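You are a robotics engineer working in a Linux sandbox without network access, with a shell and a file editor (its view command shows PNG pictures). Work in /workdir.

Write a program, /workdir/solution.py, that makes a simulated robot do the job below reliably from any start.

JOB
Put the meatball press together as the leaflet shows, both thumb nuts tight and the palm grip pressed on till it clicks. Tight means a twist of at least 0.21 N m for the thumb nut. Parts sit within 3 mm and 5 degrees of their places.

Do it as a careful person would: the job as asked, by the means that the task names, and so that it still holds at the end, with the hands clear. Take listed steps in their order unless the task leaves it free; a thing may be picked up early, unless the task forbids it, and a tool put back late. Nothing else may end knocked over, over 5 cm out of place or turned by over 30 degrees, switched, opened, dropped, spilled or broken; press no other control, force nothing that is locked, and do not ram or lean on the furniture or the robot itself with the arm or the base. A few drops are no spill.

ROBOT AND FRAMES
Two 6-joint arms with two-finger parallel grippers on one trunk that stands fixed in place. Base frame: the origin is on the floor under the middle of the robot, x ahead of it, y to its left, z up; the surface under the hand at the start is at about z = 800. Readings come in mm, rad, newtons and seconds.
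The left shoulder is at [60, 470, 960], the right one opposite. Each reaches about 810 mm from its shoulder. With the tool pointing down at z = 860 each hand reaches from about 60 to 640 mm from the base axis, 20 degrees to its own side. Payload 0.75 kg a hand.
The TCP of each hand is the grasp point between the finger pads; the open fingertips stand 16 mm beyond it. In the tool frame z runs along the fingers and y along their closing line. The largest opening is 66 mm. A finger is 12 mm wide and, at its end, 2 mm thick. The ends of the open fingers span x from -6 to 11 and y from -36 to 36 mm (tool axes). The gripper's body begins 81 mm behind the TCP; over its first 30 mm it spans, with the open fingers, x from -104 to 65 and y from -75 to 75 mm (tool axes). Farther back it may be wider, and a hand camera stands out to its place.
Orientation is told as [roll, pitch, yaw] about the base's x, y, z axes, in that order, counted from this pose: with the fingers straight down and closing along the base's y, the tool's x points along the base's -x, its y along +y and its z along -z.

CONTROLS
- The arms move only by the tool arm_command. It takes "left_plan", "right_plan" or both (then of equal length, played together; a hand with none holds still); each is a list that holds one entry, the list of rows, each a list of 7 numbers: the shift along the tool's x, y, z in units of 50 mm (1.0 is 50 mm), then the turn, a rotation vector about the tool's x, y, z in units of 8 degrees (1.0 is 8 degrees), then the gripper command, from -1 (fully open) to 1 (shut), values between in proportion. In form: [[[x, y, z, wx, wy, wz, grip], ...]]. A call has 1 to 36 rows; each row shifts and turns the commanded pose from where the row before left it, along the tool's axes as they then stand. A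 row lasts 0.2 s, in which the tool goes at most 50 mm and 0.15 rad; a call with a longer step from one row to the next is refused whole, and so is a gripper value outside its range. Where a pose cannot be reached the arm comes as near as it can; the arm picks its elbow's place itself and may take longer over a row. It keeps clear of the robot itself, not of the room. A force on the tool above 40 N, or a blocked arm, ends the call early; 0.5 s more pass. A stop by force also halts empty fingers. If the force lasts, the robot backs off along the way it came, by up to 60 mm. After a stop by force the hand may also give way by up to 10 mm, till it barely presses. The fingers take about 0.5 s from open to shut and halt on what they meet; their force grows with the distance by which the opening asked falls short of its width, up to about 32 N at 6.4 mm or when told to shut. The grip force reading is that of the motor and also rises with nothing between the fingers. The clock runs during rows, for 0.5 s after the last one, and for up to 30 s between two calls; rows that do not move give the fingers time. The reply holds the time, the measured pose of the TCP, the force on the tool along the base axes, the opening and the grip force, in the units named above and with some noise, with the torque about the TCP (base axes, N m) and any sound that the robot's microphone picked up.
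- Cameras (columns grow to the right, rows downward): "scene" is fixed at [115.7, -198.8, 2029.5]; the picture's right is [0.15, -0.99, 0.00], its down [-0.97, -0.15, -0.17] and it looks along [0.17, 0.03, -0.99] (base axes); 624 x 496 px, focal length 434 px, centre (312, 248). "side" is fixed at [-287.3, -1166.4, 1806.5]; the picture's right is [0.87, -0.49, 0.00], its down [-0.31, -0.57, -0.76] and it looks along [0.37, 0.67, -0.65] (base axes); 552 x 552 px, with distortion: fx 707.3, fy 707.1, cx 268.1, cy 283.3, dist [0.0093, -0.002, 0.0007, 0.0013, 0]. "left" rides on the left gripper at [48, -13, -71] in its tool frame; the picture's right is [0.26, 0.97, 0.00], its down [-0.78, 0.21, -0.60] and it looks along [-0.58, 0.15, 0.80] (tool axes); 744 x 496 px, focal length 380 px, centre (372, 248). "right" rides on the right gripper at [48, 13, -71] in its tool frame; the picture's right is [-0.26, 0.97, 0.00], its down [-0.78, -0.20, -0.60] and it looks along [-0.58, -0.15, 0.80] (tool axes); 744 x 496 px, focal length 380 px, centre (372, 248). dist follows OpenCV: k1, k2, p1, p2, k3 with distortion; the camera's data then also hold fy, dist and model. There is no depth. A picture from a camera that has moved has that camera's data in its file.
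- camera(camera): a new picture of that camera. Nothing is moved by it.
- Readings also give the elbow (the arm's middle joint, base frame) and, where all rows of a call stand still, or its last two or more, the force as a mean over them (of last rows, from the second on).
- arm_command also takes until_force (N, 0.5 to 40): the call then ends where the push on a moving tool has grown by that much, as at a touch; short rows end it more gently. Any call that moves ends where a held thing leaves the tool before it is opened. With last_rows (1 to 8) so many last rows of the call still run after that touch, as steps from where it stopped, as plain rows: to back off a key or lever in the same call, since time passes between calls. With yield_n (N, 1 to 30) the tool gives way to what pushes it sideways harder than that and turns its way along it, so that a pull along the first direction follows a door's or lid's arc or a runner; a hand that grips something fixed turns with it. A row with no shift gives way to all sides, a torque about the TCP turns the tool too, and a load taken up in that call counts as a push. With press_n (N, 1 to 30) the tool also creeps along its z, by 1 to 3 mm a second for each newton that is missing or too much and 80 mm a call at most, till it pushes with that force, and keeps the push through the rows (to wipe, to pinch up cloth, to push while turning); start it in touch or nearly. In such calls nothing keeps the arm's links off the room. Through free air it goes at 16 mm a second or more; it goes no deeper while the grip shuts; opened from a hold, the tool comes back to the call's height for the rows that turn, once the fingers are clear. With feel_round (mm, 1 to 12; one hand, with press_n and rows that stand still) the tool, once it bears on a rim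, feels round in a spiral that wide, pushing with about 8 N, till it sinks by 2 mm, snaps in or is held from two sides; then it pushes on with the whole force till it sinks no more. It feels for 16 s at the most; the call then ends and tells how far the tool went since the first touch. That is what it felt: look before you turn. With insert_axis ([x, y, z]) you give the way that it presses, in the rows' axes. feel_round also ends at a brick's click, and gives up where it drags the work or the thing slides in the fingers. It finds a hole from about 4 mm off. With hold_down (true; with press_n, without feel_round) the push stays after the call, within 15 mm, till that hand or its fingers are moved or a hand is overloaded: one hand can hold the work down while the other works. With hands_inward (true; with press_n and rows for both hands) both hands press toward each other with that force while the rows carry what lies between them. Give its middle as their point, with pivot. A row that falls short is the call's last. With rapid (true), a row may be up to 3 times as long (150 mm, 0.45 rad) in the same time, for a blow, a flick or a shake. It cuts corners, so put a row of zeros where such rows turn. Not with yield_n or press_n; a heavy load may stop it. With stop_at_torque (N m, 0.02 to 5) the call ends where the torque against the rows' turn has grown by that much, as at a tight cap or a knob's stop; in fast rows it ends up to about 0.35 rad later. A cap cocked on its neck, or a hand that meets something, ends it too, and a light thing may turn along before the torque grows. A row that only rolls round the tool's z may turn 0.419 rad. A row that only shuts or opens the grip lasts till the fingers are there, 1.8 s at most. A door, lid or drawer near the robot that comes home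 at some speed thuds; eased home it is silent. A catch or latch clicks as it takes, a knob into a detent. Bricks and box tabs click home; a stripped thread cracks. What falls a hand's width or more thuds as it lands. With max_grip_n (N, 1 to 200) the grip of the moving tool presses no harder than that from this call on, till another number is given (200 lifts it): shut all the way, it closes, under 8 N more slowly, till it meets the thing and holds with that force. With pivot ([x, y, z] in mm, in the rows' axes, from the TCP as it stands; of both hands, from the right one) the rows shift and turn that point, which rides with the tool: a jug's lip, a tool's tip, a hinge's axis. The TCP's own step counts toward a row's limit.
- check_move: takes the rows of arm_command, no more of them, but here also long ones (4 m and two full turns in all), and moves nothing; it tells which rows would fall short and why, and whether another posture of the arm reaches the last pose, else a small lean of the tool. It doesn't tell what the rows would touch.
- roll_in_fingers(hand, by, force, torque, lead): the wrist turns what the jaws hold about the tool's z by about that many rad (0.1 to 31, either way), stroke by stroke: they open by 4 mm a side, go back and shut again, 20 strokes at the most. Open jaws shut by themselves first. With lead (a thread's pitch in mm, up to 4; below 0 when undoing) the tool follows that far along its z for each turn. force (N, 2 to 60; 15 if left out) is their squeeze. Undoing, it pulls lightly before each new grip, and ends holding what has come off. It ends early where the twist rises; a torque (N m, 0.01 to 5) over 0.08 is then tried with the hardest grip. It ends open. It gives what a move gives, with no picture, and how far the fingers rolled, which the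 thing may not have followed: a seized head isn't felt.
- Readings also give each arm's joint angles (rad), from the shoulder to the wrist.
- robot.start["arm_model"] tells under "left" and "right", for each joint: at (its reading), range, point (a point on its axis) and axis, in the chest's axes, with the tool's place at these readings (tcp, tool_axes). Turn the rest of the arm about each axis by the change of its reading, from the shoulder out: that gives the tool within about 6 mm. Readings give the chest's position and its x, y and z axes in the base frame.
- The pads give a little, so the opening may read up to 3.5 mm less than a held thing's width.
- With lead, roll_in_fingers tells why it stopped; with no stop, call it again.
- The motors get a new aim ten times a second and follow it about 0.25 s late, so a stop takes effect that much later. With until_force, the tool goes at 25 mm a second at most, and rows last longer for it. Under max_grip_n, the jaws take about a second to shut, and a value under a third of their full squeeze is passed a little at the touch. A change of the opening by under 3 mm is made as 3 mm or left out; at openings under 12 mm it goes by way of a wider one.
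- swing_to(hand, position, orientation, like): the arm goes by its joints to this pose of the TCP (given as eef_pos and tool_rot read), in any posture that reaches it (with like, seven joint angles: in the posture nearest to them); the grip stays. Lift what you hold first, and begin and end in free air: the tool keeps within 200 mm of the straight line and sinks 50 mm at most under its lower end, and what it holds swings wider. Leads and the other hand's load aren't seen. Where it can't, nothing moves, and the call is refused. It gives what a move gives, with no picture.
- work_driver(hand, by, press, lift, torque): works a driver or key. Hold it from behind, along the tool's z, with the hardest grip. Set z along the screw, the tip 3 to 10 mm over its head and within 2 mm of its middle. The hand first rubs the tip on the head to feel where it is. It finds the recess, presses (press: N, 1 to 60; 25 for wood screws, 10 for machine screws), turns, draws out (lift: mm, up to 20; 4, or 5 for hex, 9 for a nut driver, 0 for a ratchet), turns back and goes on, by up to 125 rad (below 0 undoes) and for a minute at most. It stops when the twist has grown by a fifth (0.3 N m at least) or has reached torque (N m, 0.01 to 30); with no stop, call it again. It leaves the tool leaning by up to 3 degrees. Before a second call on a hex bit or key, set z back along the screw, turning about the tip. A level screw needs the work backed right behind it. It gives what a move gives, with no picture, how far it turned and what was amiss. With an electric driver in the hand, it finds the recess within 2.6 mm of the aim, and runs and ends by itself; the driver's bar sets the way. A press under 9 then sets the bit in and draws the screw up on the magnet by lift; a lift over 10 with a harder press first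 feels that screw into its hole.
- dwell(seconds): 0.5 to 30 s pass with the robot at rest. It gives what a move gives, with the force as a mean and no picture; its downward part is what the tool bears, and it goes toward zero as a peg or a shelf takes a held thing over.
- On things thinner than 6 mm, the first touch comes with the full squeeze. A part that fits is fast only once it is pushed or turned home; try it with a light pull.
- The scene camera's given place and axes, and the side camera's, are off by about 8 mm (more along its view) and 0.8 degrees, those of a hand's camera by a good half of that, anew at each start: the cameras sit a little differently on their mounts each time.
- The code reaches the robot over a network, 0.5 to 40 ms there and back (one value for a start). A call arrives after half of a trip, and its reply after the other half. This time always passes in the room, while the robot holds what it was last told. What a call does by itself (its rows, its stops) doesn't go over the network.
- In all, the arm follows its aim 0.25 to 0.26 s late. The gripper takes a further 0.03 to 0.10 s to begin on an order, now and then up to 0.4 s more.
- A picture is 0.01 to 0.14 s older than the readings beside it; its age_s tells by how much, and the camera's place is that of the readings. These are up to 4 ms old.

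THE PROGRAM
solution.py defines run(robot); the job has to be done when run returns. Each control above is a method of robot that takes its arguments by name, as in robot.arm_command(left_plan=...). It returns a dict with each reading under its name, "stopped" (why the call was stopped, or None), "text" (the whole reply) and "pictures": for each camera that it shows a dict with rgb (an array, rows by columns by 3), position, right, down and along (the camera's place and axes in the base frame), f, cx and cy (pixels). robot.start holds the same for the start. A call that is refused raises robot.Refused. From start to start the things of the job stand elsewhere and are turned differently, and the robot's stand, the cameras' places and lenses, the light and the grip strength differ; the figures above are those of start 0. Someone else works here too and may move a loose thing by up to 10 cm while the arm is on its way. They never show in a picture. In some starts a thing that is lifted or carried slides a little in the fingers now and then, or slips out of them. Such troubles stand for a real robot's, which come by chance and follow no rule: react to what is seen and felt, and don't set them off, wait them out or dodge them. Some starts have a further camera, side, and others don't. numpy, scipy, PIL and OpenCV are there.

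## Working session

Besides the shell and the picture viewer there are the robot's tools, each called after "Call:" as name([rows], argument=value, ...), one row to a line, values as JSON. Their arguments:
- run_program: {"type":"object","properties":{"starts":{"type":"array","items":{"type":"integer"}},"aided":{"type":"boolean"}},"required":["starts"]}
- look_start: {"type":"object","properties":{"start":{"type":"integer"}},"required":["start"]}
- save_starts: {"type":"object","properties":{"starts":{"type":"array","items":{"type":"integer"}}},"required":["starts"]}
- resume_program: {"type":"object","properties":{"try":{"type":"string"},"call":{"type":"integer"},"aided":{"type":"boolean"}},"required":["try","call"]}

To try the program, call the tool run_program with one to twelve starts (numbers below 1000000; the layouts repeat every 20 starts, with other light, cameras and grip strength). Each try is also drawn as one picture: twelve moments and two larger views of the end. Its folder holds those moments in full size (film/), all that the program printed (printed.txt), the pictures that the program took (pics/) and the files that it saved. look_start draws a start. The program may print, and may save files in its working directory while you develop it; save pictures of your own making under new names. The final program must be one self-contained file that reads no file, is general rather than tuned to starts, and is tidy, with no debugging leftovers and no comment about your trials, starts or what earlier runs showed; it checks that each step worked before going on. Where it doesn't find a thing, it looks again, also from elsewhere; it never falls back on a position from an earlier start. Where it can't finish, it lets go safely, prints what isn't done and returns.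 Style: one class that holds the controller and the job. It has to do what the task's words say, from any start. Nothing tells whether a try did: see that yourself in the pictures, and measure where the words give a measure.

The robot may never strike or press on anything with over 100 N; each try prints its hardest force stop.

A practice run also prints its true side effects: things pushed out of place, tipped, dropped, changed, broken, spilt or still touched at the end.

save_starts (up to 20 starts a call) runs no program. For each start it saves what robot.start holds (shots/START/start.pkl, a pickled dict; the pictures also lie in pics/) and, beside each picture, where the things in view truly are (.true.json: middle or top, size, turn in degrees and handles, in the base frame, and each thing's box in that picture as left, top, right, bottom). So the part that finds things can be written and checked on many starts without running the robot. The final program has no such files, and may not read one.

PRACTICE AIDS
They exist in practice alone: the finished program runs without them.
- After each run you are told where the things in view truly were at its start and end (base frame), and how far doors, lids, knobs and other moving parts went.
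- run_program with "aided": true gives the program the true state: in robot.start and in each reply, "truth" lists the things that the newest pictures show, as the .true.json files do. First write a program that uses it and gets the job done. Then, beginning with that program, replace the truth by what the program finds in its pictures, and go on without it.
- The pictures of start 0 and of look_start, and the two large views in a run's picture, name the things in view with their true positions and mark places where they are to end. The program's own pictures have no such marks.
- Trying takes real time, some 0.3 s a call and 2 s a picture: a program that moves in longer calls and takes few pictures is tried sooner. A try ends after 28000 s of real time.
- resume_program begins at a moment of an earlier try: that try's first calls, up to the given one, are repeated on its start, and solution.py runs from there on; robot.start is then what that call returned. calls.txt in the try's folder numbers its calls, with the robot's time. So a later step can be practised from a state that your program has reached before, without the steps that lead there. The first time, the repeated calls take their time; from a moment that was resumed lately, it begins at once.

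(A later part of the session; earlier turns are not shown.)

```bash
cd /workdir/dev; cat src/08_pictures.py src/10_class.py src/20_motion.py
```

```text
# ---------------------------------------------------------------- pictures

FIT_FLOOR = np.diag([.1] * 3 + [.0005] * 3)**2  # how far a thing may seem off in any one picture
VIEW_DOUBT = np.diag([1.] * 3 + [.003] * 3)**2  # likewise in a picture from afar


def prepare(picture):
    """A view: a picture with its camera, the gradients of its colours and a map for each look."""
    rgb = cv2.GaussianBlur(np.asarray(picture['rgb'], np.float32), (0, 0), .7)
    red, green, blue = cv2.split(rgb)
    total = red + green + blue + 30
    blueness = np.clip((blue - red) / total / .25, 0, 1)
    maps = np.stack([total / 765, -blueness, blueness, np.clip((red - green) / total / .3, -.3, 1),
                     np.clip((green - blue) / total / .25, -.6, 1), np.minimum(red, green) / 130,
                     -np.log(rgb.max(2) + 15) / .9])
    across, down = (cv2.Scharr(rgb, -1, *order) / 32 for order in ((1, 0), (0, 1)))
    tensor = np.dstack([(across**2).sum(2), 2 * (across * down).sum(2), (down**2).sum(2), total / 3 + 15])
    axes = Rotation.from_matrix(np.c_[picture['right'], picture['down'], picture['along']]).as_matrix()
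    return Record(maps=maps, tensor=tensor, eye=(np.array(picture['position'], float), axes), focal=picture['f'],
                  middle=np.array([picture['cx'], picture['cy']]) - .5, hand=None, balls=np.zeros((0, 4)),
                  free=np.pad(np.ones(np.subtract(total.shape, 6), bool), 3))


def project(view, points, eye=None):
    position, axes = eye or view.eye
    local = (points - position) @ axes
    return local[..., :2] / np.maximum(local[..., 2:], 1) * view.focal + view.middle


def in_view(view, point, radius):
    """Whether any of a ball can lie in a view."""
    local = (point - view.eye[0]) @ view.eye[1]
    return (np.abs(local[:2]) - view.middle / view.focal * local[2] < 1.4 * radius).all()


def nearest_pixels(view, pixels):
    """Rows and columns, kept within the picture."""
    height, width = view.free.shape
    return np.clip(pixels[..., 1] + .5, 0,
                   height - 1).astype(np.int32), np.clip(pixels[..., 0] + .5, 0, width - 1).astype(np.int32)


def chosen(table, which):
    return Record(**{name: column[which] for name, column in vars(table).items()})


def outline(sort, view, pose):
    """The edges of a thing that face a view, in its own axes: points, tangents, outward directions, looks."""
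    table, eye = sort.edges, (view.eye[0] - pose[0]) @ pose[1]
    points, outward, tangents = table.points.copy(), table.normals.copy(), np.cross(UP, table.normals)
    sight, side = eye - points, table.face == 0
    facing = sight[:, 2] * table.face > 0
    shows = facing | ((sight * outward).sum(1) > 0) & ~table.hole
    outward[~facing] = UP * table.face[~facing, None]
    away = np.hypot(*sight[side].T[:2])
    bearing = np.arctan2(*sight[side].T[1::-1]) + (table.group[side] % 2 * 2
                                                   - 1) * np.arccos(table.radius[side]
                                                                    / np.maximum(away, table.radius[side]))
    outward[side], tangents[side], shows[side] = spin(2, bearing)[..., 0], UP, away > 1.3 * table.radius[side]
    points[side] += outward[side] * table.radius[side, None]
    hiding = [piece for piece in sort.shape if piece.hides]
    within = np.isfinite(first_hit(solids(sort), eye, points + outward * .6, -.1)) & ~table.hole
    shows &= (table.inner | ~within) & (first_hit(hiding, eye, points.copy(), -.3) > 1)
    look = np.where(within & (table.look != WHITE), PLAIN, table.look)
    return chosen(Record(points=points, tangents=tangents, outward=outward, look=look, group=table.group,
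                         spacing=table.spacing), shows)


def finger_outline(view, pose):
    """The edges of the fingers that their own camera sees, in the tool frame."""
    rows = []
    for side in (-1, 1):
        corners = (FINGER_RIDGE + [0, view.opening / 2, 0]) * [1, side, 1]
        for group, (first, count) in enumerate(((0, 14), (2, 8), (3, 14))):
            start, end = corners[first], corners[first + 1]
            outward = ([1., 0, 0], [0, -side, 1.], [-1., -side, 0])[group]
            rows += [(start + share * (end - start), (end - start) / np.linalg.norm(end - start), outward, BLACK,
                      2 * group + (side > 0), 1.5)
                     for share in np.linspace(.12, .88, count)]
    return Record(**dict(zip(('points', 'tangents', 'outward', 'look', 'group', 'spacing'), map(np.array, zip(*rows)))))


def edges_in(view, model, pose, blockers=()):
    """A model's edges as they lie in a view, and how they move across themselves (pixels) when the model is twisted."""
    points = pose[0] + model.points @ pose[1].T
    pixels, local = project(view, points), (points - view.eye[0]) @ view.eye[1]
    along = project(view, points + model.tangents @ pose[1].T * .1) - pixels
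    length = np.linalg.norm(along, axis=1) + 1e-9
    normals = along[:, ::-1] * [-1, 1] / length[:, None]
    normals *= np.copysign(1, ((project(view, points + model.outward @ pose[1].T * .1) - pixels)
                               * normals).sum(1))[:, None]
    depth = np.maximum(local[:, 2:], 1)
    pull = np.c_[normals, -(normals * local[:, :2] / depth).sum(1)] * view.focal / depth @ view.eye[1].T
    shows = (depth[:, 0] > 20) & view.free[nearest_pixels(view, pixels)]
    for pieces, (position, axes) in blockers:
        if shows.any():
            shows[shows] = first_hit(pieces, (view.eye[0] - position) @ axes, (points[shows] - position) @ axes, .8) > 1
    rays, towards = points - view.eye[0], view.balls[:, :3] - view.eye[0]
    share = np.clip(rays @ towards.T / (rays**2).sum(1, keepdims=True), 0, 1)
    shows &= (np.linalg.norm(share[..., None] * rays[:, None] - towards, axis=2) > view.balls[:, 3] + 1).all(1)
    return chosen(Record(points=points, pixels=pixels, normals=normals,
                         slopes=np.c_[pull, np.cross(points - pose[0], pull)], look=model.look,
                         group=model.group, weight=np.minimum(model.spacing * length * 10 / 3, 1),
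                         scale=view.focal / depth[:, 0]), shows)


def profiles(view, edges, reach):
    """Across each edge point, every half pixel up to reach: how well an edge of the picture there suits, and its exact offset."""
    offsets = np.arange(-2 * reach - 4, 2 * reach + 5) / 2
    spots = (edges.pixels[:, None] + offsets[:, None] * edges.normals[:, None]).astype(np.float32)
    xx, xy, yy, level = np.moveaxis(cv2.remap(view.tensor, spots, None, cv2.INTER_CUBIC,
                                              borderMode=cv2.BORDER_REPLICATE), 2, 0)
    x, y = edges.normals.T[..., None]
    across = np.maximum(x * x * xx + x * y * xy + y * y * yy, 1e-6)
    slope = np.sqrt(across)
    before, here, after = slope[:, 3:-5], slope[:, 4:-4], slope[:, 5:-3]
    clean = np.clip(1 - 3 * np.abs(xx + yy - across) / across, 0, 1)[:, 4:-4]
    strength = np.clip((here - 1.5) / level[:, 4:-4] * 12, 0, 1) * clean * (here >= before) * (here > after)
    looks = np.zeros(slope.shape, np.float32)
    for look in np.unique(edges.look):
        looks[edges.look == look] = cv2.remap(view.maps[look], spots[edges.look == look], None, cv2.INTER_LINEAR,
                                              borderMode=cv2.BORDER_REPLICATE)
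    suits = np.where(edges.look[:, None] <= GREY, .6, .3 + .7 * np.clip((looks[:, :-8] - looks[:, 8:]) * 2.5, 0, 1))
    exact = offsets[4:-4] + .25 * np.clip((before - after) / np.minimum(before - 2 * here + after, -1e-6), -1, 1)
    return strength * suits * view.free[nearest_pixels(view, spots[:, 4:-4])], exact


def best_twist(edges, suits, twist, prior, doubt, rng):
    """Searches at random, ever more narrowly, for the further twist that lays the most edges on the picture's."""
    step, reach = np.zeros(6), suits.shape[1] // 4
    rows, stiffness = np.arange(len(suits)), np.linalg.inv(prior)
    for count in (3000, 800, 500, 400):
        tries = step + rng.standard_normal((count, 6)) @ np.linalg.cholesky(doubt).T
        tries[0] = step
        blur = max(1.6, .5 * np.sqrt(((edges.slopes @ doubt) * edges.slopes).sum(1).mean()))
        smooth = np.minimum(cv2.GaussianBlur(suits.astype(np.float32), (0, 1), blur, borderType=cv2.BORDER_CONSTANT)
                            * blur * 2.5, 1)
        columns = np.clip(2 * (tries @ edges.slopes.T + reach) + .5, 0, 4 * reach).astype(np.int32)
        scores = smooth[rows, columns] @ edges.weight * 40 / (edges.weight.sum()
                                                              + 15) - .5 * (((twist + tries) @ stiffness)
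                                                                            * (twist + tries)).sum(1)
        best = tries[np.argsort(-scores)[:25]]
        step, doubt = best[:6].mean(0), np.cov(best.T) + .01 * doubt
    return step, doubt


def fitted_twist(edges, suits, exact, twist, prior):
    """The further twist that fits the edges best, each stretch of them allowed a small bias; its covariance; each point's support."""
    groups = np.unique(edges.group)[None] == edges.group[:, None]
    design = np.c_[edges.slopes, (np.c_[groups, np.ones(len(groups))]) * np.hypot(.25, .1 * edges.scale)[:, None]]
    stiffness = np.eye(design.shape[1])
    stiffness[:6, :6] = np.linalg.inv(prior)
    rows, solution = np.arange(len(design)), np.zeros(design.shape[1])
    for width in np.array([2, 1.4, 1, .8])[:, None, None] * np.hypot(.9, .15 * edges.scale)[:, None]:
        liking = suits / (1 + ((exact - (design @ solution)[:, None]) / width)**2)**2
        best = liking.argmax(1)
        support = liking[rows, best] * edges.weight
        normal = (design.T * support * 4) @ design + stiffness
        solution = np.linalg.solve(normal, (design.T * support * 4) @ exact[rows, best] - stiffness[:, :6] @ twist)
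    return solution[:6], np.linalg.inv(normal)[:6, :6], support


def align(views, model, pose, prior, blockers, rng):
    """Fits a model (a function that gives its edges for a view and a pose) to views, from a pose that is known up to prior."""
    twist, doubt, fits, blurs = np.zeros(6), prior, 0, []
    for attempt in range(8):
        moved = twisted(pose, twist)
        seen = [(view, edges_in(view, model(view, moved), moved, blockers)) for view in views]
        seen = [(view, edges) for view, edges in seen if edges.weight.sum() > 4]
        if not seen:
            return Record(quality=0., count=0., support=0., surprise=0., blur=0.)
        for number, (_, edges) in enumerate(seen):
            edges.group = edges.group + 1000 * number
        edges = Record(**{name: np.concatenate([getattr(edges, name) for _, edges in seen])
                          for name in vars(seen[0][1])})
        blurs.append(np.sqrt(np.percentile(((edges.slopes @ doubt) * edges.slopes).sum(1), 85)))
        searching = blurs[-1] > 1.3 and attempt < 3 and not fits
        reach = int(min(3 * blurs[-1] + 3, 100)) if searching else 5
        suits, exact = map(np.concatenate, zip(*(profiles(view, part, reach) for view, part in seen)))
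        if searching:
            step, doubt = best_twist(edges, suits, twist, prior, doubt, rng)
            doubt = doubt + np.outer(step, step) * .04
        else:
            step, doubt, support = fitted_twist(edges, suits, exact, twist, prior)
            fits += 1
        twist = twist + step
        if fits and (np.abs(edges.slopes @ step).max() < .6 or fits > 3):
            break
    return Record(twist=twist, spread=doubt, support=support.sum(), count=edges.weight.sum(),
                  quality=support.sum() / edges.weight.sum(),
                  surprise=twist @ np.linalg.solve(prior, twist), blur=blurs[0], edges=edges,
                  shares=support / edges.weight)


def best_alignment(views, model, pose, prior, blockers, rng):
    """The best of several fits where the pose is so little known that one may go astray."""
    fits = [align(views, model, pose, prior, blockers, rng)]
    while fits[-1].blur > 3 and len(fits) < min(1 + fits[0].blur / 3, 6):
        fits.append(align(views, model, pose, prior, blockers, rng))
    return max(fits, key=lambda fit: fit.support / (fit.count + 15) - fit.surprise / 400)


def even_merit(fit):
    """How well a fit suits its view, with a long stretch of edge counting for no more than a short one."""
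    if not fit.count:
        return 0.
    weights = fit.edges.weight * np.minimum(5 / np.bincount(fit.edges.group, fit.edges.weight)[fit.edges.group], 1)
    return (weights @ fit.shares - fit.surprise / 8) / (weights.sum() + 10)


def contrast(view, sort, poses, gap):
    """For poses that lie close together: the summed contrast of the right look across a thing's edges, and how many of them show."""
    centre = poses[0].mean(0), poses[1][len(poses[1]) // 2]
    model = outline(sort, view, centre)
    model = chosen(model, np.flatnonzero(model.look != PLAIN))
    model = chosen(model, slice(None, None, 1 + len(model.look) // 40))
    at_centre, tangents, outward = (project(view, centre[0] + (model.points + way) @ centre[1].T)
                                    for way in (0, model.tangents, model.outward))
    normals = (tangents - at_centre)[:, ::-1] * [-1, 1]
    reach = max(1.5, gap * view.focal / np.linalg.norm(centre[0] - view.eye[0]))
    normals *= (np.copysign(reach, ((outward - at_centre) * normals).sum(1))
                / (np.linalg.norm(normals, axis=1) + 1e-9))[:, None]
    position, axes = onto(inverse(view.eye), poses)
    x, y, z = (np.c_[axes[:, i], position[:, i]].astype(np.float32)
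               @ np.c_[model.points, np.ones(len(normals))].T.astype(np.float32) for i in range(3))
    height, width = view.free.shape
    pixels = [(value * view.focal / np.maximum(z, 1) + middle + .5).astype(np.int32)
              for value, middle in zip((x, y), view.middle.tolist())]
    outside, edge, inside = (np.clip(pixels[0] + shift[0], 0, width - 1)
                             + width * np.clip(pixels[1] + shift[1], 0, height - 1)
                             for shift in np.rint([normals.T, 0 * normals.T, -normals.T]).astype(np.int32))
    weights = np.bincount(model.group)[model.group]**-.6 * np.where(model.look == GREY, .3, 1)
    shows = view.free.take(edge) * (weights / (weights.sum() + 1e-6)).astype(np.float32)
    step = view.maps.take(inside + model.look * view.free.size) - view.maps.take(outside + model.look * view.free.size)
    return (np.clip(step * 2, -.2, 1) * shows).sum(1), shows.sum(1)


def rectangle_in(view, sort, middle, reach):
    """The pose of a coloured slab, within reach (x, y) of middle, that suits a view from above best, and how well."""
    piece, step = sort.shape[0], 3.
    grid, stencil = ((np.moveaxis(np.mgrid[-x:x + 1, -y:y + 1, :1], 0, -1) * step)[:, :, 0]
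                     for x, y in ((piece.half[:2] + more + 20) // step for more in (reach, .35 * piece.half[1::-1])))
    spots = project(view, middle + grid + UP * (piece.centre + piece.half))
    top = cv2.remap(view.maps[piece.look], spots.astype(np.float32), None, cv2.INTER_LINEAR)
    found = []
    for yaw in np.arange(-.35, .351, .005):
        outside = (np.abs(stencil @ spin(2, yaw))[..., :2] - piece.half[:2]).max(-1)
        weights = np.clip(-outside / step, -1, 1) * np.where(np.abs(outside) < 18, 1, .1 * (outside < 0))
        scores = cv2.filter2D(top, -1, weights, borderType=cv2.BORDER_CONSTANT) / weights[weights > 0].sum()
        found.append(((middle + grid.reshape(-1, 3)[scores.argmax()], spin(2, yaw)), scores.max()))
    return max(found, key=lambda entry: entry[1])


class PressAssembler:
    """The controller for both arms and the job that they do."""

    class Trouble(Exception):
        """A step that did not work."""

    def __init__(self, robot):
        self.robot = robot
        self.mishaps = self.Trouble, robot.Refused, np.linalg.LinAlgError
        self.reply = robot.start
        self.rng = np.random.default_rng(0)
        self.spread = np.zeros((0, 0))
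        self.arm = {hand: Record(errors=np.zeros(len(ARM_SPREAD)), slot=self.new_unknowns(ARM_SPREAD),
                                 goal=self.joints(hand),
                                 last_seen=self.joints(hand), slack=np.zeros(6), friction=FRICTION.copy(),
                                 opening=FULL_OPENING,
                                 held=None, push=0., free=True, eye=self.nominal_eye(hand)) for hand in HANDS}
        self.steps = leaflet_seats()
        self.parts, self.misses, self.tried = [], [], []
        self.unseen, self.tight = [UNSEEN_PARTS], False
        self.last_known, self.changes = np.zeros(3), np.zeros(TABLE_GRID.shape[:2])
        self.board = self.base = self.first_sight = None

    # ------------------------------------------------------------ readings and kinematics

    def joints(self, hand):
        """The joint angles as read, refined by the finer reading of the tool's pose."""
        angles = np.delete(self.reply[hand + '_joint angles'], 2) * READING_SIGN[hand]
        origins, frames = links(angles)
        axes = frames[range(6), :, JOINT_AXIS]
        slope = np.cross(axes, origins[6] - origins[:6]).T
        miss = self.reply[hand + '_eef_pos'] - SHOULDER[hand] - origins[6]
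        return angles + np.linalg.solve(slope.T @ slope + np.eye(6) * 250**2, slope.T @ miss)

    def note(self, reply):
        """Takes in new readings. An arm that stands free creeps towards its aim, so its next move counts from them."""
        left = np.exp((self.reply['time'] - reply['time']) / CREEP_TIME)
        self.reply = reply
        for hand, arm in self.arm.items():
            if arm.free:
                arm.goal, arm.slack = self.joints(hand), arm.slack * left

    def rest(self):
        self.note(self.robot.dwell(seconds=.5))

    def nominal_eye(self, hand):
        """The given pose of a hand's camera in its tool frame."""
        picture = self.reply['pictures'][hand]
        origins, frames = links(self.joints(hand))
        axes = Rotation.from_matrix(np.c_[picture['right'], picture['down'], picture['along']]).as_matrix()
        return (picture['position'] - SHOULDER[hand] - origins[6]) @ frames[5], frames[5].T @ axes

    def tool_pose(self, hand, angles=None, errors=None):
        """Where the tool truly is at these readings."""
        angles = self.joints(hand) if angles is None else angles
        errors = self.arm[hand].errors if errors is None else errors
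        origins, frames = links(angles + errors[..., OFFSET] + errors[..., PLAY]
                                + errors[..., FLEX] * weight_torques(angles)[0])
        return onto((SHOULDER[hand] + errors[..., STAND], turn(errors[..., LEAN])),
                    (origins[..., 6, :], frames[..., 5, :, :]))

    def eye_pose(self, hand, angles=None, errors=None):
        """Where a hand's camera truly is at these readings."""
        errors = self.arm[hand].errors if errors is None else errors
        return onto(self.tool_pose(hand, angles, errors), twisted(self.arm[hand].eye, errors[..., MOUNT]))

    def readings_for(self, hand, position, axes):
        """The readings at which the tool truly has this pose; NaN beyond the joints' ranges."""
        errors = self.arm[hand].errors
        lean = turn(errors[LEAN])
        angles = joint_angles((position - SHOULDER[hand] - errors[STAND]) @ lean,
                              lean.T @ axes) - errors[OFFSET] - errors[PLAY]
        angles = angles - errors[FLEX] * weight_torques(angles)[0]
        return np.where(((angles > JOINT_LOW) & (angles < JOINT_HIGH)).all(-1, keepdims=True), angles, np.nan)

    def reach(self, hand, pose):
        """The readings for a pose that the arm has to get to."""
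        angles = self.readings_for(hand, *pose)
        if np.isnan(angles).any():
            raise self.Trouble(f'a place is out of the {hand} arm\'s reach')
        return angles

    def width(self, hand):
        return self.reply[hand + '_grip_width']

    # ------------------------------------------------------------ moving

    def aims(self, hand, path, pushes):
        """The poses to command, from the present one on, so that the joints go through path despite sag, friction and pushing down."""
        arm = self.arm[hand]
        path, push = np.vstack([arm.goal, path]), np.r_[arm.push, pushes]
        slack = [arm.slack]
        for step in np.diff(path, axis=0):
            slack.append(np.clip(slack[-1] + step / 6e-4, -1, 1))
        own, carried = weight_torques(path, (arm.held.kind.mass if arm.held else 0.) - push[:, None, None] / 9.81)
        origins, frames = links(path + arm.friction * slack - SAG * own - GIVE * carried)
        return origins[:, 6], frames[:, 5], slack

    def follow(self, hand, path, openings=None, touching=False, push=0.):
        """Plays one row for each set of joint angles. Unless touching, a stop is trouble and the next move counts from the readings."""
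        arm = self.arm[hand]
        path = np.array(path, float)
        openings = [arm.opening] * len(path) if openings is None else openings
        pushes = np.linspace(arm.push, push, len(path) + 1)[1:]
        positions, axes, slack = self.aims(hand, path, pushes)
        back = np.swapaxes(axes[:-1], 1, 2)
        shifts, turns = apply(back, np.diff(positions, axis=0)), turn_vector(back @ axes[1:])
        if np.linalg.norm(shifts, axis=1).max() > 49 or np.linalg.norm(turns, axis=1).max() > .147:
            halves = resampled(np.vstack([arm.goal, path]), np.linspace(0, 1, 2 * len(path) + 1)[1:],
                               np.arange(len(path) + 1))
            return self.follow(hand, halves, np.repeat(openings, 2), touching, push)
        rows = np.c_[shifts / 50, turns / np.radians(8), np.clip(1 - 2 * np.array(openings) / FULL_OPENING, -1, 1)]
        arm.free = False
        for first in range(0, len(rows), 36):
            last = min(first + 36, len(rows))
            self.note(self.robot.arm_command(**{hand + '_plan': [rows[first:last].tolist()]}))
            arm.goal, arm.slack, arm.opening, arm.push = path[last - 1], slack[last], openings[last - 1], pushes[last - 1]
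            if self.reply['stopped']:
                arm.goal, arm.slack, arm.push = self.joints(hand), np.zeros(6), 0.
                if not touching:
                    raise self.Trouble(f'the {hand} arm was stopped: {self.reply["stopped"]}')
                return False
        if not touching:
            arm.goal, arm.free = self.joints(hand), True
        return True

    def sweep(self, way, speed=30., rate=.085):
        """Rows along a way through joint space, given by its corners, with about this speed (mm) and rate (rad) a row."""
        way = resampled(way, np.linspace(0, 1, 8 * len(way) - 7), np.arange(len(way)))
        origins, frames = links(way)
        shifts = np.linalg.norm(np.diff(origins[:, 6], axis=0), axis=1)
        twists = np.linalg.norm(turn_vector(np.swapaxes(frames[:-1, 5], 1, 2) @ frames[1:, 5]), axis=1)
        rows = np.r_[0, np.cumsum(np.max([shifts / speed, twists / rate, np.abs(np.diff(way, axis=0)).max(1) / .15], 0)
                                  + 1e-9)]
        return resampled(way, eased(int(1 + rows[-1])), rows)

    def line(self, hand, start, end, speed=10., rate=.05):
        """Rows that take the tool straight from one pose to another."""
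        twist = turn_vector(end[1] @ start[1].T)
        t = eased(int(1 + max(np.linalg.norm(end[0] - start[0]) / speed, np.linalg.norm(twist) / rate)))[:, None]
        return self.reach(hand, (start[0] + t * (end[0] - start[0]), turn(t * twist) @ start[1]))

    def slide(self, hand, pose, speed=10., touching=False):
        """Moves the tool straight to a pose."""
        path = self.line(hand, self.tool_pose(hand, self.arm[hand].goal), pose, speed)
        return self.follow(hand, np.vstack([path, path[-1]]), touching=touching)

    def miss(self, hand, pose, points=((0, 0, 0),)):
        """How far these points (tool frame) are at most from where a pose would have them: level, and in height."""
        position, axes = self.tool_pose(hand)
        miss = position - pose[0] + np.array(points, float) @ (axes - pose[1]).T
        return np.array([np.hypot(*miss.T[:2]).max(), np.abs(miss[:, 2]).max()])

    def settle(self, hand, pose, points=((0, 0, 0),), across=.5, along=1.5):
        """Corrects the tool's pose until these points (tool frame) are in place, level and in height; lets up where it is blocked."""
        arm, target, in_vain = self.arm[hand], self.reach(hand, pose), np.zeros(6)
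        self.rest()
        for _ in range(8):
            if (self.miss(hand, pose, points) < [across, along]).all():
                break
            before, slack = self.joints(hand), arm.slack
            self.follow(hand, np.vstack([self.sweep([arm.goal, target], 10.), target]))
            in_vain += target - arm.goal
            if np.linalg.norm(links(target + in_vain)[0][6] - links(target)[0][6]) > 16:
                self.follow(hand, self.sweep([arm.goal, arm.goal - in_vain], 10.))
                break
            reversed_ = (slack * arm.slack < -.8) & (np.abs(target - before) > 2e-3) & np.isin(range(6), (1, 2))
            arm.friction = np.clip(arm.friction + .15 * (target - arm.goal) * arm.slack * reversed_, .6 * FRICTION,
                                   1.5 * FRICTION)

    def grip(self, hand, opening, rows=2):
        """Sets the fingers' opening with the arm at rest."""
        return self.follow(hand, [self.arm[hand].goal] * rows, [opening] * rows, touching=True)
```

```bash
cd /workdir/dev; cat src/30_plan.py src/35_views.py
```

```text
    # ------------------------------------------------------------ keeping clear

    def balls(self, hand, angles, opening, hold=None):
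        """Centres (for each set of readings) and radii of balls that cover an arm, with a part that it holds."""
        local = hand_balls(hand, opening)
        if hold:
            cover = thing_balls(hold.kind)
            local = np.vstack([local, np.c_[hold.pose[0] + cover[:, :3] @ hold.pose[1].T, cover[:, 3]]])
        position, axes = self.tool_pose(hand, angles)
        origins = SHOULDER[hand] + links(angles)[0]
        t = np.linspace(0, 1, 8)[:, None]
        limbs = [origins[:, 2:3] + t * (origins[:, 4:5] - origins[:, 2:3]),
                 origins[:, :1] + t[4:] * (origins[:, 2:3] - origins[:, :1])]
        centres = np.concatenate([position[:, None] + local[:, :3] @ np.swapaxes(axes, 1, 2), *limbs], 1)
        return centres.astype(np.float32), np.r_[local[:, 3], [45] * 12].astype(np.float32)

    def obstacles(self, skip=()):
        """Pairs of a pose and the pieces that stand there."""
        found = [((np.zeros(3), np.eye(3)), ROBOT_STAND), (self.board.pose, SURROUNDINGS + self.unseen),
                 (onto(self.board.pose, (LEAFLET_FOOT, spin(1, LEAFLET_LEAN))), [LEAFLET])]
        return found + [(item.pose, solids(item.kind)) for item in [self.base] + self.parts
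                        if not item.hand and not any(item is other for other in skip)]

    def clearance(self, hand, angles, opening, hold=None, skip=(), others=None):
        """The least gap (counted up to 30 mm) between an arm and everything else, the other arm being at these readings."""
        gaps = np.full(len(angles), -100.)
        reached = ~np.isnan(angles).any(1)
        if not reached.any():
            return gaps
        centres, radii = self.balls(hand, angles[reached], opening, hold)
        groups = [np.arange(len(radii) - 12), np.arange(len(radii) - 12, len(radii))]
        least = np.full(len(centres), 30.)
        for group in groups:
            middle = centres[:, group].mean(1)
            span = (np.linalg.norm(centres[:, group] - middle[:, None], axis=2) + radii[group]).max() + 30
            for (position, axes), pieces in self.obstacles(skip):
                for piece in pieces:
                    if piece.centre[2] > 700 and group is groups[1]:
                        continue
                    near = (distance_to(piece, (middle - position) @ axes) < span) & (least > -2)
                    if near.any():
                        points = (centres[near][:, group] - position.astype(np.float32)) @ axes.astype(np.float32)
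                        least[near] = np.minimum(least[near], (distance_to(piece, points) - radii[group]).min(1))
        for readings in [self.joints(OTHER[hand])] if others is None else others:
            theirs, sizes = self.balls(OTHER[hand], readings[None], self.width(OTHER[hand]), self.arm[OTHER[hand]].held)
            apart = np.linalg.norm(centres[:, ::-3, None] - theirs[0, ::-3], axis=3) - radii[::-3, None] - sizes[::-3]
            least = np.minimum(least, apart.min((1, 2)) - 20)
        folded = (angles[reached, 4] > 1.65) & (np.abs(angles[reached, 5]) > 1.9)
        gaps[reached] = np.where(folded, -100, least)
        return gaps

    def ways(self, hand, start, goal):
        """Ways through joint space, by their corners: straight ones, ones that lift the arm, and ones along arcs of the tool."""
        lift = np.array([0, -1, .15, 0, .5, 0])
        ways = [[start, start + first * lift, goal + second * lift, goal]
                for first, second in product((0, .1, .2, .3, .45, .6), repeat=2)]
        for _ in range(100):
            stray = self.rng.normal(0, [.15, .15, .25, .3, .3, .3], (2, 6)) + self.rng.uniform(0, .7, (2, 1)) * lift
            ways.append([start, start + self.rng.uniform(0, .4) * (goal - start) + stray[0],
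                         goal + self.rng.uniform(0, .4) * (start - goal) + stray[1], goal])
        t = np.linspace(0, 1, 13)[:, None]
        positions, axes = self.tool_pose(hand, start + t * (goal - start))
        for reach in np.linspace(.3, 1, 160)**2:
            late = np.outer([1, 2], UP) * (positions[-1, 2] - positions[0, 2]) / 3 * self.rng.uniform()
            first, second = self.rng.normal([0, 0, 100], [50, 70, 100], (2, 3)) * reach - late
            arc = positions[0] + t * (positions[-1] - positions[0]) + 3 * t * (1 - t) * ((1 - t) * first + t * second)
            way = np.vstack([start, self.readings_for(hand, arc, axes)[1:-1], goal])
            if np.abs(np.diff(way, axis=0)).max() < .6:
                ways.append(way)
        return [np.clip(way, np.minimum(JOINT_LOW, start), np.maximum(JOINT_HIGH, start)) for way in ways]

    def varied(self, hand, way):
        """A way like this one, with a stretch of it straightened and shifted, mostly downwards."""
        t = np.linspace(0, 1, 13)[:, None]
        bump = np.exp(-((t - self.rng.uniform())
                        / self.rng.uniform(.15, .5))**2) * np.minimum(np.minimum(t, 1 - t) * 6, 1)
        corners = resampled(way, t[:, 0], marks_along(way))
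        corners += bump * self.rng.uniform(0, .3) * (way[0] + t * (way[-1] - way[0]) - corners)
        positions, axes = self.tool_pose(hand, corners)
        corners[1:-1] = self.readings_for(hand, positions + bump * self.rng.normal([0, 0, -10], 18), axes)[1:-1]
        return corners if np.abs(np.diff(corners, axis=0)).max() < .6 else way

    def route(self, hand, goal, opening):
        """A short way that keeps clear of everything: low and over the board with a part in the hand, high while a part is astray."""
        def rated(way):
            marks = marks_along(way)
            along = np.linspace(0, marks[-1], int(3 + marks[-1] / 16))
            samples = resampled(way, along / marks[-1], marks)
            x, _, z = ((SHOULDER[hand] + links(samples)[0][:, 6] - self.board.pose[0]) @ self.board.pose[1]).T
            risk = np.maximum(np.abs(x) - 70,
                              0) / 25 + z / 70 if arm.held else np.maximum(160 - z, 0) / (10 if astray else 200)
            wanted = np.minimum(26 if arm.held else 22,
                                np.minimum(ends[0] + along / 6, ends[1] + (marks[-1] - along) / 6) - 2)
            return Record(way=way, cost=marks[-1] * (1 + risk.mean()), samples=samples, wanted=wanted, gap=-np.inf)

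        def keeps(option, least):
            for stride in (5, 1):
                option.gap = (self.clearance(hand, option.samples[::stride], opening, arm.held)
                              - option.wanted[::stride]).min()
                if option.gap < least:
                    return False
            return True

        arm, astray = self.arm[hand], self.unknown_parts()
        ends = self.clearance(hand, np.array([arm.goal, goal]), opening, arm.held)
        best = Record(way=None, gap=-14.)
        for option in sorted(map(rated, self.ways(hand, arm.goal, goal)), key=lambda option: option.cost):
            if best.gap < 0 and keeps(option, best.gap):
                best = option
        if best.way is None:
            raise self.Trouble(f'the {hand} arm has no free way')
        for _ in range(200 if arm.held else 0):
            option = rated(self.varied(hand, best.way))
            if option.cost < best.cost and keeps(option, min(best.gap, 0)):
                best = option
        return best.way

    def travel(self, hand, goal, opening=None):
        """Takes an arm through free air to the given readings."""
        arm = self.arm[hand]
        opening = arm.opening if opening is None else opening
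        way = self.route(hand, goal, max(opening, self.width(hand)))
        path = np.vstack([self.sweep(way, 20, .07) if arm.held else self.sweep(way), goal])
        self.follow(hand, path, [opening] * len(path))

    # ------------------------------------------------------------ choosing grips

    @staticmethod
    def grip_poses(sort, heading, tilt, roll, depth=1.):
        """Tool poses in a part's axes that put the pads on it. A depth below 1 takes it nearer the fingertips, and at last higher up."""
        axes = attitude(heading, tilt, roll)
        corners = np.array([[-1.5, 0, 16], [8.3, 0, 16]])
        lowest = corners[np.argmin((axes @ corners.T)[..., 2, :], -1)]
        drop = np.maximum(apply(axes, PAD - lowest)[..., 2], 1)
        share = np.minimum((sort.grip_at - sort.tip_floor) / drop, np.maximum(depth, .4))
        level = np.minimum(sort.grip_at + 10 * np.maximum(.4 - depth, 0), sort.height - 3 + share * drop)
        return UP * level[..., None] - apply(axes, lowest + share[..., None] * (PAD - lowest)
                                             + [0, sort.offset, 0]), axes

    def rate_poses(self, hand, stages, skip):
        """The cost of each of a set of tool paths, given as stages of (positions, axes, opening)."""
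        gap, cost = np.full(len(stages[0][0]), 12.), 0
        for position, axes, opening in stages:
            angles = self.readings_for(hand, position, axes)
            angles[gap < -1.5] = np.nan
            gap = np.minimum(gap, self.clearance(hand, angles, opening, skip=skip, others=()))
            room = np.minimum(np.minimum((angles - JOINT_LOW) * [1, 1, .4, 1, 1, 1], JOINT_HIGH - angles), .3)
            cramped = (40 * (.3 - room)**2 + .5 * (.33 / (room + .03) - 1)**2).sum(1)
            cost = np.maximum(cost, cramped + .3 * angles[:, 3]**2 + .1 * angles[:, 5]**2)
        return np.where(gap > -1.5, cost + 12 / (np.maximum(gap, 0) + .5) + 10 * np.maximum(-gap, 0), np.inf)

    def rate_picks(self, hand, part, pose, grips):
        """The cost of taking a part, at this pose, with each of these grips; more where it is hidden from the hand's camera."""
        position, axes = onto(pose, grips)
        wide = min(part.kind.width + 14, FULL_OPENING)
        stages = [(position - back * axes[..., 2], axes, wide) for back in (0, 15, 30, APPROACH)]
        middle, eyes = pose[0] + pose[1] @ part.kind.middle, onto(stages[-1][:2], self.arm[hand].eye)[0]
        hidden = sum(first_hit(pieces, (middle - place) @ frame, (eyes - place) @ frame, 0) < 1
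                     for pieces, (place, frame) in self.blockers(part))
        return self.rate_poses(hand, stages + [(position + UP * 20, axes, part.kind.width)], [part]) + 4 * hidden

    def rate_placings(self, hand, part, seat, grips):
        """The cost of lowering a part onto its seat with each of these grips, and of leaving it there."""
        position, axes = onto(self.seat_pose(seat), grips)
        loose = min(part.kind.width + 9, FULL_OPENING)
        stages = [(position + UP * rise, axes, part.kind.width) for rise in np.linspace(seat.drop + 14, 0, 5)[:-1]]
        stages = [(position - back * axes[..., 2] + UP * 2, axes, loose) for back in (0, 20, 45)] + stages
        return self.rate_poses(hand, stages, [part, self.guide(DIE)] if part.kind is RING else [part])

    def seat_pose(self, seat):
        return onto(self.base.pose, (np.array([0, seat.y, seat.z]), np.eye(3)))

    def guide(self, sort):
        return self.base if sort is BASE else next(part for part in self.parts if part.kind is sort)

    def grip_choices(self, sort, depths, tilts):
        """All grips on a sort of part at these depths and tilts (degrees); the heading changes fastest."""
        headings = np.arange(-180, 180,
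                             10) if sort.headings is None else np.r_[sort.headings, np.add(sort.headings, 180)]
        depth, roll, tilt, heading = (grid.ravel()
                                      for grid in np.meshgrid(depths, (0, 180), tilts, headings, indexing='ij'))
        return Record(poses=self.grip_poses(sort, *np.radians([heading, tilt, roll]), depth), count=len(headings),
                      cost=roll / 180 + 10 * (1 - depth)**2 + 3 * (1 - depth))

    def novelty(self, hand, grips):
        """A cost for grips that are like those which have been tried in vain."""
        return sum(2.5 * (np.abs(grips[1][:, 2, 2] - plan.grip[1][2, 2]) < .06)
                   + 2.5 * (grips[1][..., 2] @ plan.grip[1][:, 2] > .95)
                   for plan in self.tried if plan.hand == hand)

    def choose_grip(self, parts, seats, depths):
        """The best way to take one of these parts to one of these seats, with the fingers at one of these depths."""
        sort = parts[0].kind
        choices = self.grip_choices(sort, depths, np.arange(0, 76, 5))
        grips = choices.poses
        liking = choices.cost + ((lean_of(grips[1] @ DOWN) - sort.tilt) / 12)**2
        stances = [(part, part.pose) for part in parts]
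        stances += [(part, onto(pose, flipped(sort)))
                    for part, pose in stances if sort.reversible and lean_of(pose[1]) > 45]
        best = Record(cost=np.inf, strain=np.inf)
        for hand in HANDS:
            picks = [self.rate_picks(hand, part, pose, grips) for part, pose in stances]
            for seat in seats if np.isfinite(picks).any() else ():
                placing = self.rate_placings(hand, parts[0], seat, grips)
                if sort.round:
                    placing = np.repeat(placing.reshape(-1, choices.count).min(1), choices.count)
                else:
                    placing = np.repeat(placing.reshape(-1, 2, choices.count // 2).min(1, keepdims=True), 2, 1).ravel()
                for (part, pose), picking in zip(stances, picks):
                    cost = picking + placing + liking + self.novelty(hand, grips)
                    i = np.argmin(cost)
                    if cost[i] < best.cost:
                        best = Record(cost=cost[i], hand=hand, part=part, origin=pose, seat=seat,
                                      grip=(grips[0][i], grips[1][i]),
                                      strain=picking[i] + choices.cost[i], direct=True)
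        return best

    def choose_any_grip(self, part, seat):
        """The best way to take a part that cannot go straight to its seat: also by its underside, a bar also off its middle."""
        sort = part.kind
        widest = max(solids(sort), key=lambda piece: piece.half[0])
        sides = [(sort, (np.array([0., y, 0]), np.eye(3))) for y in ((0, 20, -20, 35, -35) if sort is BRIDGE else (0,))]
        if 180 in sort.lies:
            sides.append((Record(**{**vars(sort), 'grip_at': sort.height - widest.centre[2], 'tip_floor': 2}),
                          flipped(sort)))
        best = Record(cost=np.inf)
        for hand, (side, frame) in product(HANDS, sides):
            choices = self.grip_choices(side, DEPTHS, np.arange(0, 101, 10))
            grips = onto(frame, choices.poses)
            cost = (self.rate_picks(hand, part, part.pose, grips) + choices.cost + self.novelty(hand, grips)
                    + np.maximum(lean_of(grips[1] @ DOWN) - 45, 0) / 3 + abs(frame[0][1]) / 5)
            i = np.argmin(cost)
            if cost[i] < best.cost:
                best = Record(cost=cost[i], hand=hand, part=part, origin=part.pose, seat=seat,
                              grip=(grips[0][i], grips[1][i]), direct=False)
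        return best

    def choose_resting_place(self, hand):
        """The tool's pose that sets its part down on a free stretch of the board, as upright as can be."""
        part = self.arm[hand].held
        spots = np.array([(x, y * SIDE[hand], 14.) for x in range(-40, 71, 10) for y in range(140, 341, 10)])
        room = np.min([distance_to(piece, spots) for piece in SURROUNDINGS[2:]], 0)
        spots = self.board.pose[0] + spots @ self.board.pose[1].T
        for item in [self.base] + [other for other in self.parts if not other.hand]:
            room = np.minimum(room, np.min([distance_to(piece, (spots - item.pose[0]) @ item.pose[1])
                                            for piece in solids(item.kind)], 0) / 1.5)
        spot = spots[np.argmax(np.minimum(room, 50)
                               - np.abs(np.linalg.norm(spots - SHOULDER[hand], axis=1) - 480) / 20)]
        rise, heading, tilt, roll = (grid.ravel()
                                     for grid in np.meshgrid([0, 7, 14], range(0, 360, 10), range(0, 71, 5), (0, 180)))
        axes = attitude(*np.radians([heading, tilt, roll]))
        rims = np.vstack([border(piece)[0] + UP * end * piece.half[2] for piece in solids(part.kind)
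                          for end in (-1, 1)])
        positions = spot - apply(axes, part.pose[0] + part.pose[1] @ part.kind.middle)
        positions[:, 2] = self.base.pose[0][2] + rise - (axes[:, 2] @ (part.pose[0] + rims @ part.pose[1].T).T).min(1)
        stages = [(positions - back * axes[..., 2], axes, min(part.kind.width + 9, FULL_OPENING)) for back in (0, 30)]
        cost = self.rate_poses(hand, stages + [(positions + UP * 35, axes, part.kind.width)],
                               ()) + lean_of(axes @ part.pose[1]) / 2 + rise / 3
        cost += 2 * np.maximum(2 - self.clearance(hand, self.readings_for(hand, positions + UP * 8, axes),
                                                  self.width(hand), part, others=()), 0)
        if np.isinf(cost.min()):
            raise self.Trouble(f'there is no room for the {part.kind.name}')
        return positions[cost.argmin()], axes[cost.argmin()]

    # ------------------------------------------------------------ choosing views

    def viewpoint(self, hand, target, distance, slope, bearing=None, best_roll=0., skip=(), others=None):
        """Readings at which a hand's camera has a free view of target, from about that far and that steeply (degrees)."""
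        arm = self.arm[hand]
        if bearing is None:
            bearing = bearing_of(target - SHOULDER[hand])
        swing, dip, far, roll = (grid.ravel() for grid in np.meshgrid(
            np.radians(np.arange(-90, 91, 15)), np.radians(np.clip(slope + np.array([-24, -12, 0, 12, 24]), 0, 90)),
            distance * np.array([.85, 1, 1.25, 1.6]), np.radians(np.arange(-120, 121, 30))))
        sight = attitude(bearing + swing, np.pi / 2 - dip, roll)
        axes = sight @ spin(1, .36) @ spin(0, .14 * SIDE[hand])
        eyes = target - sight[..., 2] * far[:, None]
        angles = self.readings_for(hand, eyes - axes @ arm.eye[0], axes)
        room = np.minimum(angles - JOINT_LOW, JOINT_HIGH - angles)
        cost = ((swing / .6)**2 + ((np.degrees(dip) - slope) / 15)**2 + (np.log(far / distance) / .25)**2
                + (roll - best_roll)**2
                + (np.maximum(.3 - room, 0)**2).sum(1) * 30 + .15 * ((angles - arm.goal)**2).sum(1))
        order = np.argsort(cost)[:min(np.isfinite(cost).sum(), 400)]
        order = order[self.clearance(hand, angles[order], FULL_OPENING, others=others) > 16][:60]
        if not len(order):
            return None
        rays = target + (eyes[order] - target)[:, None] * np.linspace(.12, 1, 30)[:, None]
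        other = self.arm[OTHER[hand]]
        centres, radii = self.balls(OTHER[hand], self.joints(OTHER[hand])[None], other.opening)
        gap = (np.linalg.norm(rays[:, :, None] - centres[0, ::2], axis=3) - radii[::2]).min((1, 2))
        for (position, frame), pieces in self.obstacles(skip)[2:]:
            for piece in pieces:
                gap = np.minimum(gap, distance_to(piece, (rays - position) @ frame).min(1) + 12 * (piece.half[0] < 6))
        return angles[order[np.argmin(cost[order] + np.clip(15 - gap, 0, 20) / 4)]]

    def park(self, hand):
        """Draws an arm back, up and to its own side."""
        rest = self.readings_for(hand, SHOULDER[hand] + [190, -60 * SIDE[hand], 190], attitude(-.3 * SIDE[hand], .3))
        if np.abs(self.arm[hand].goal - rest).max() > .08:
            self.travel(hand, rest)
```

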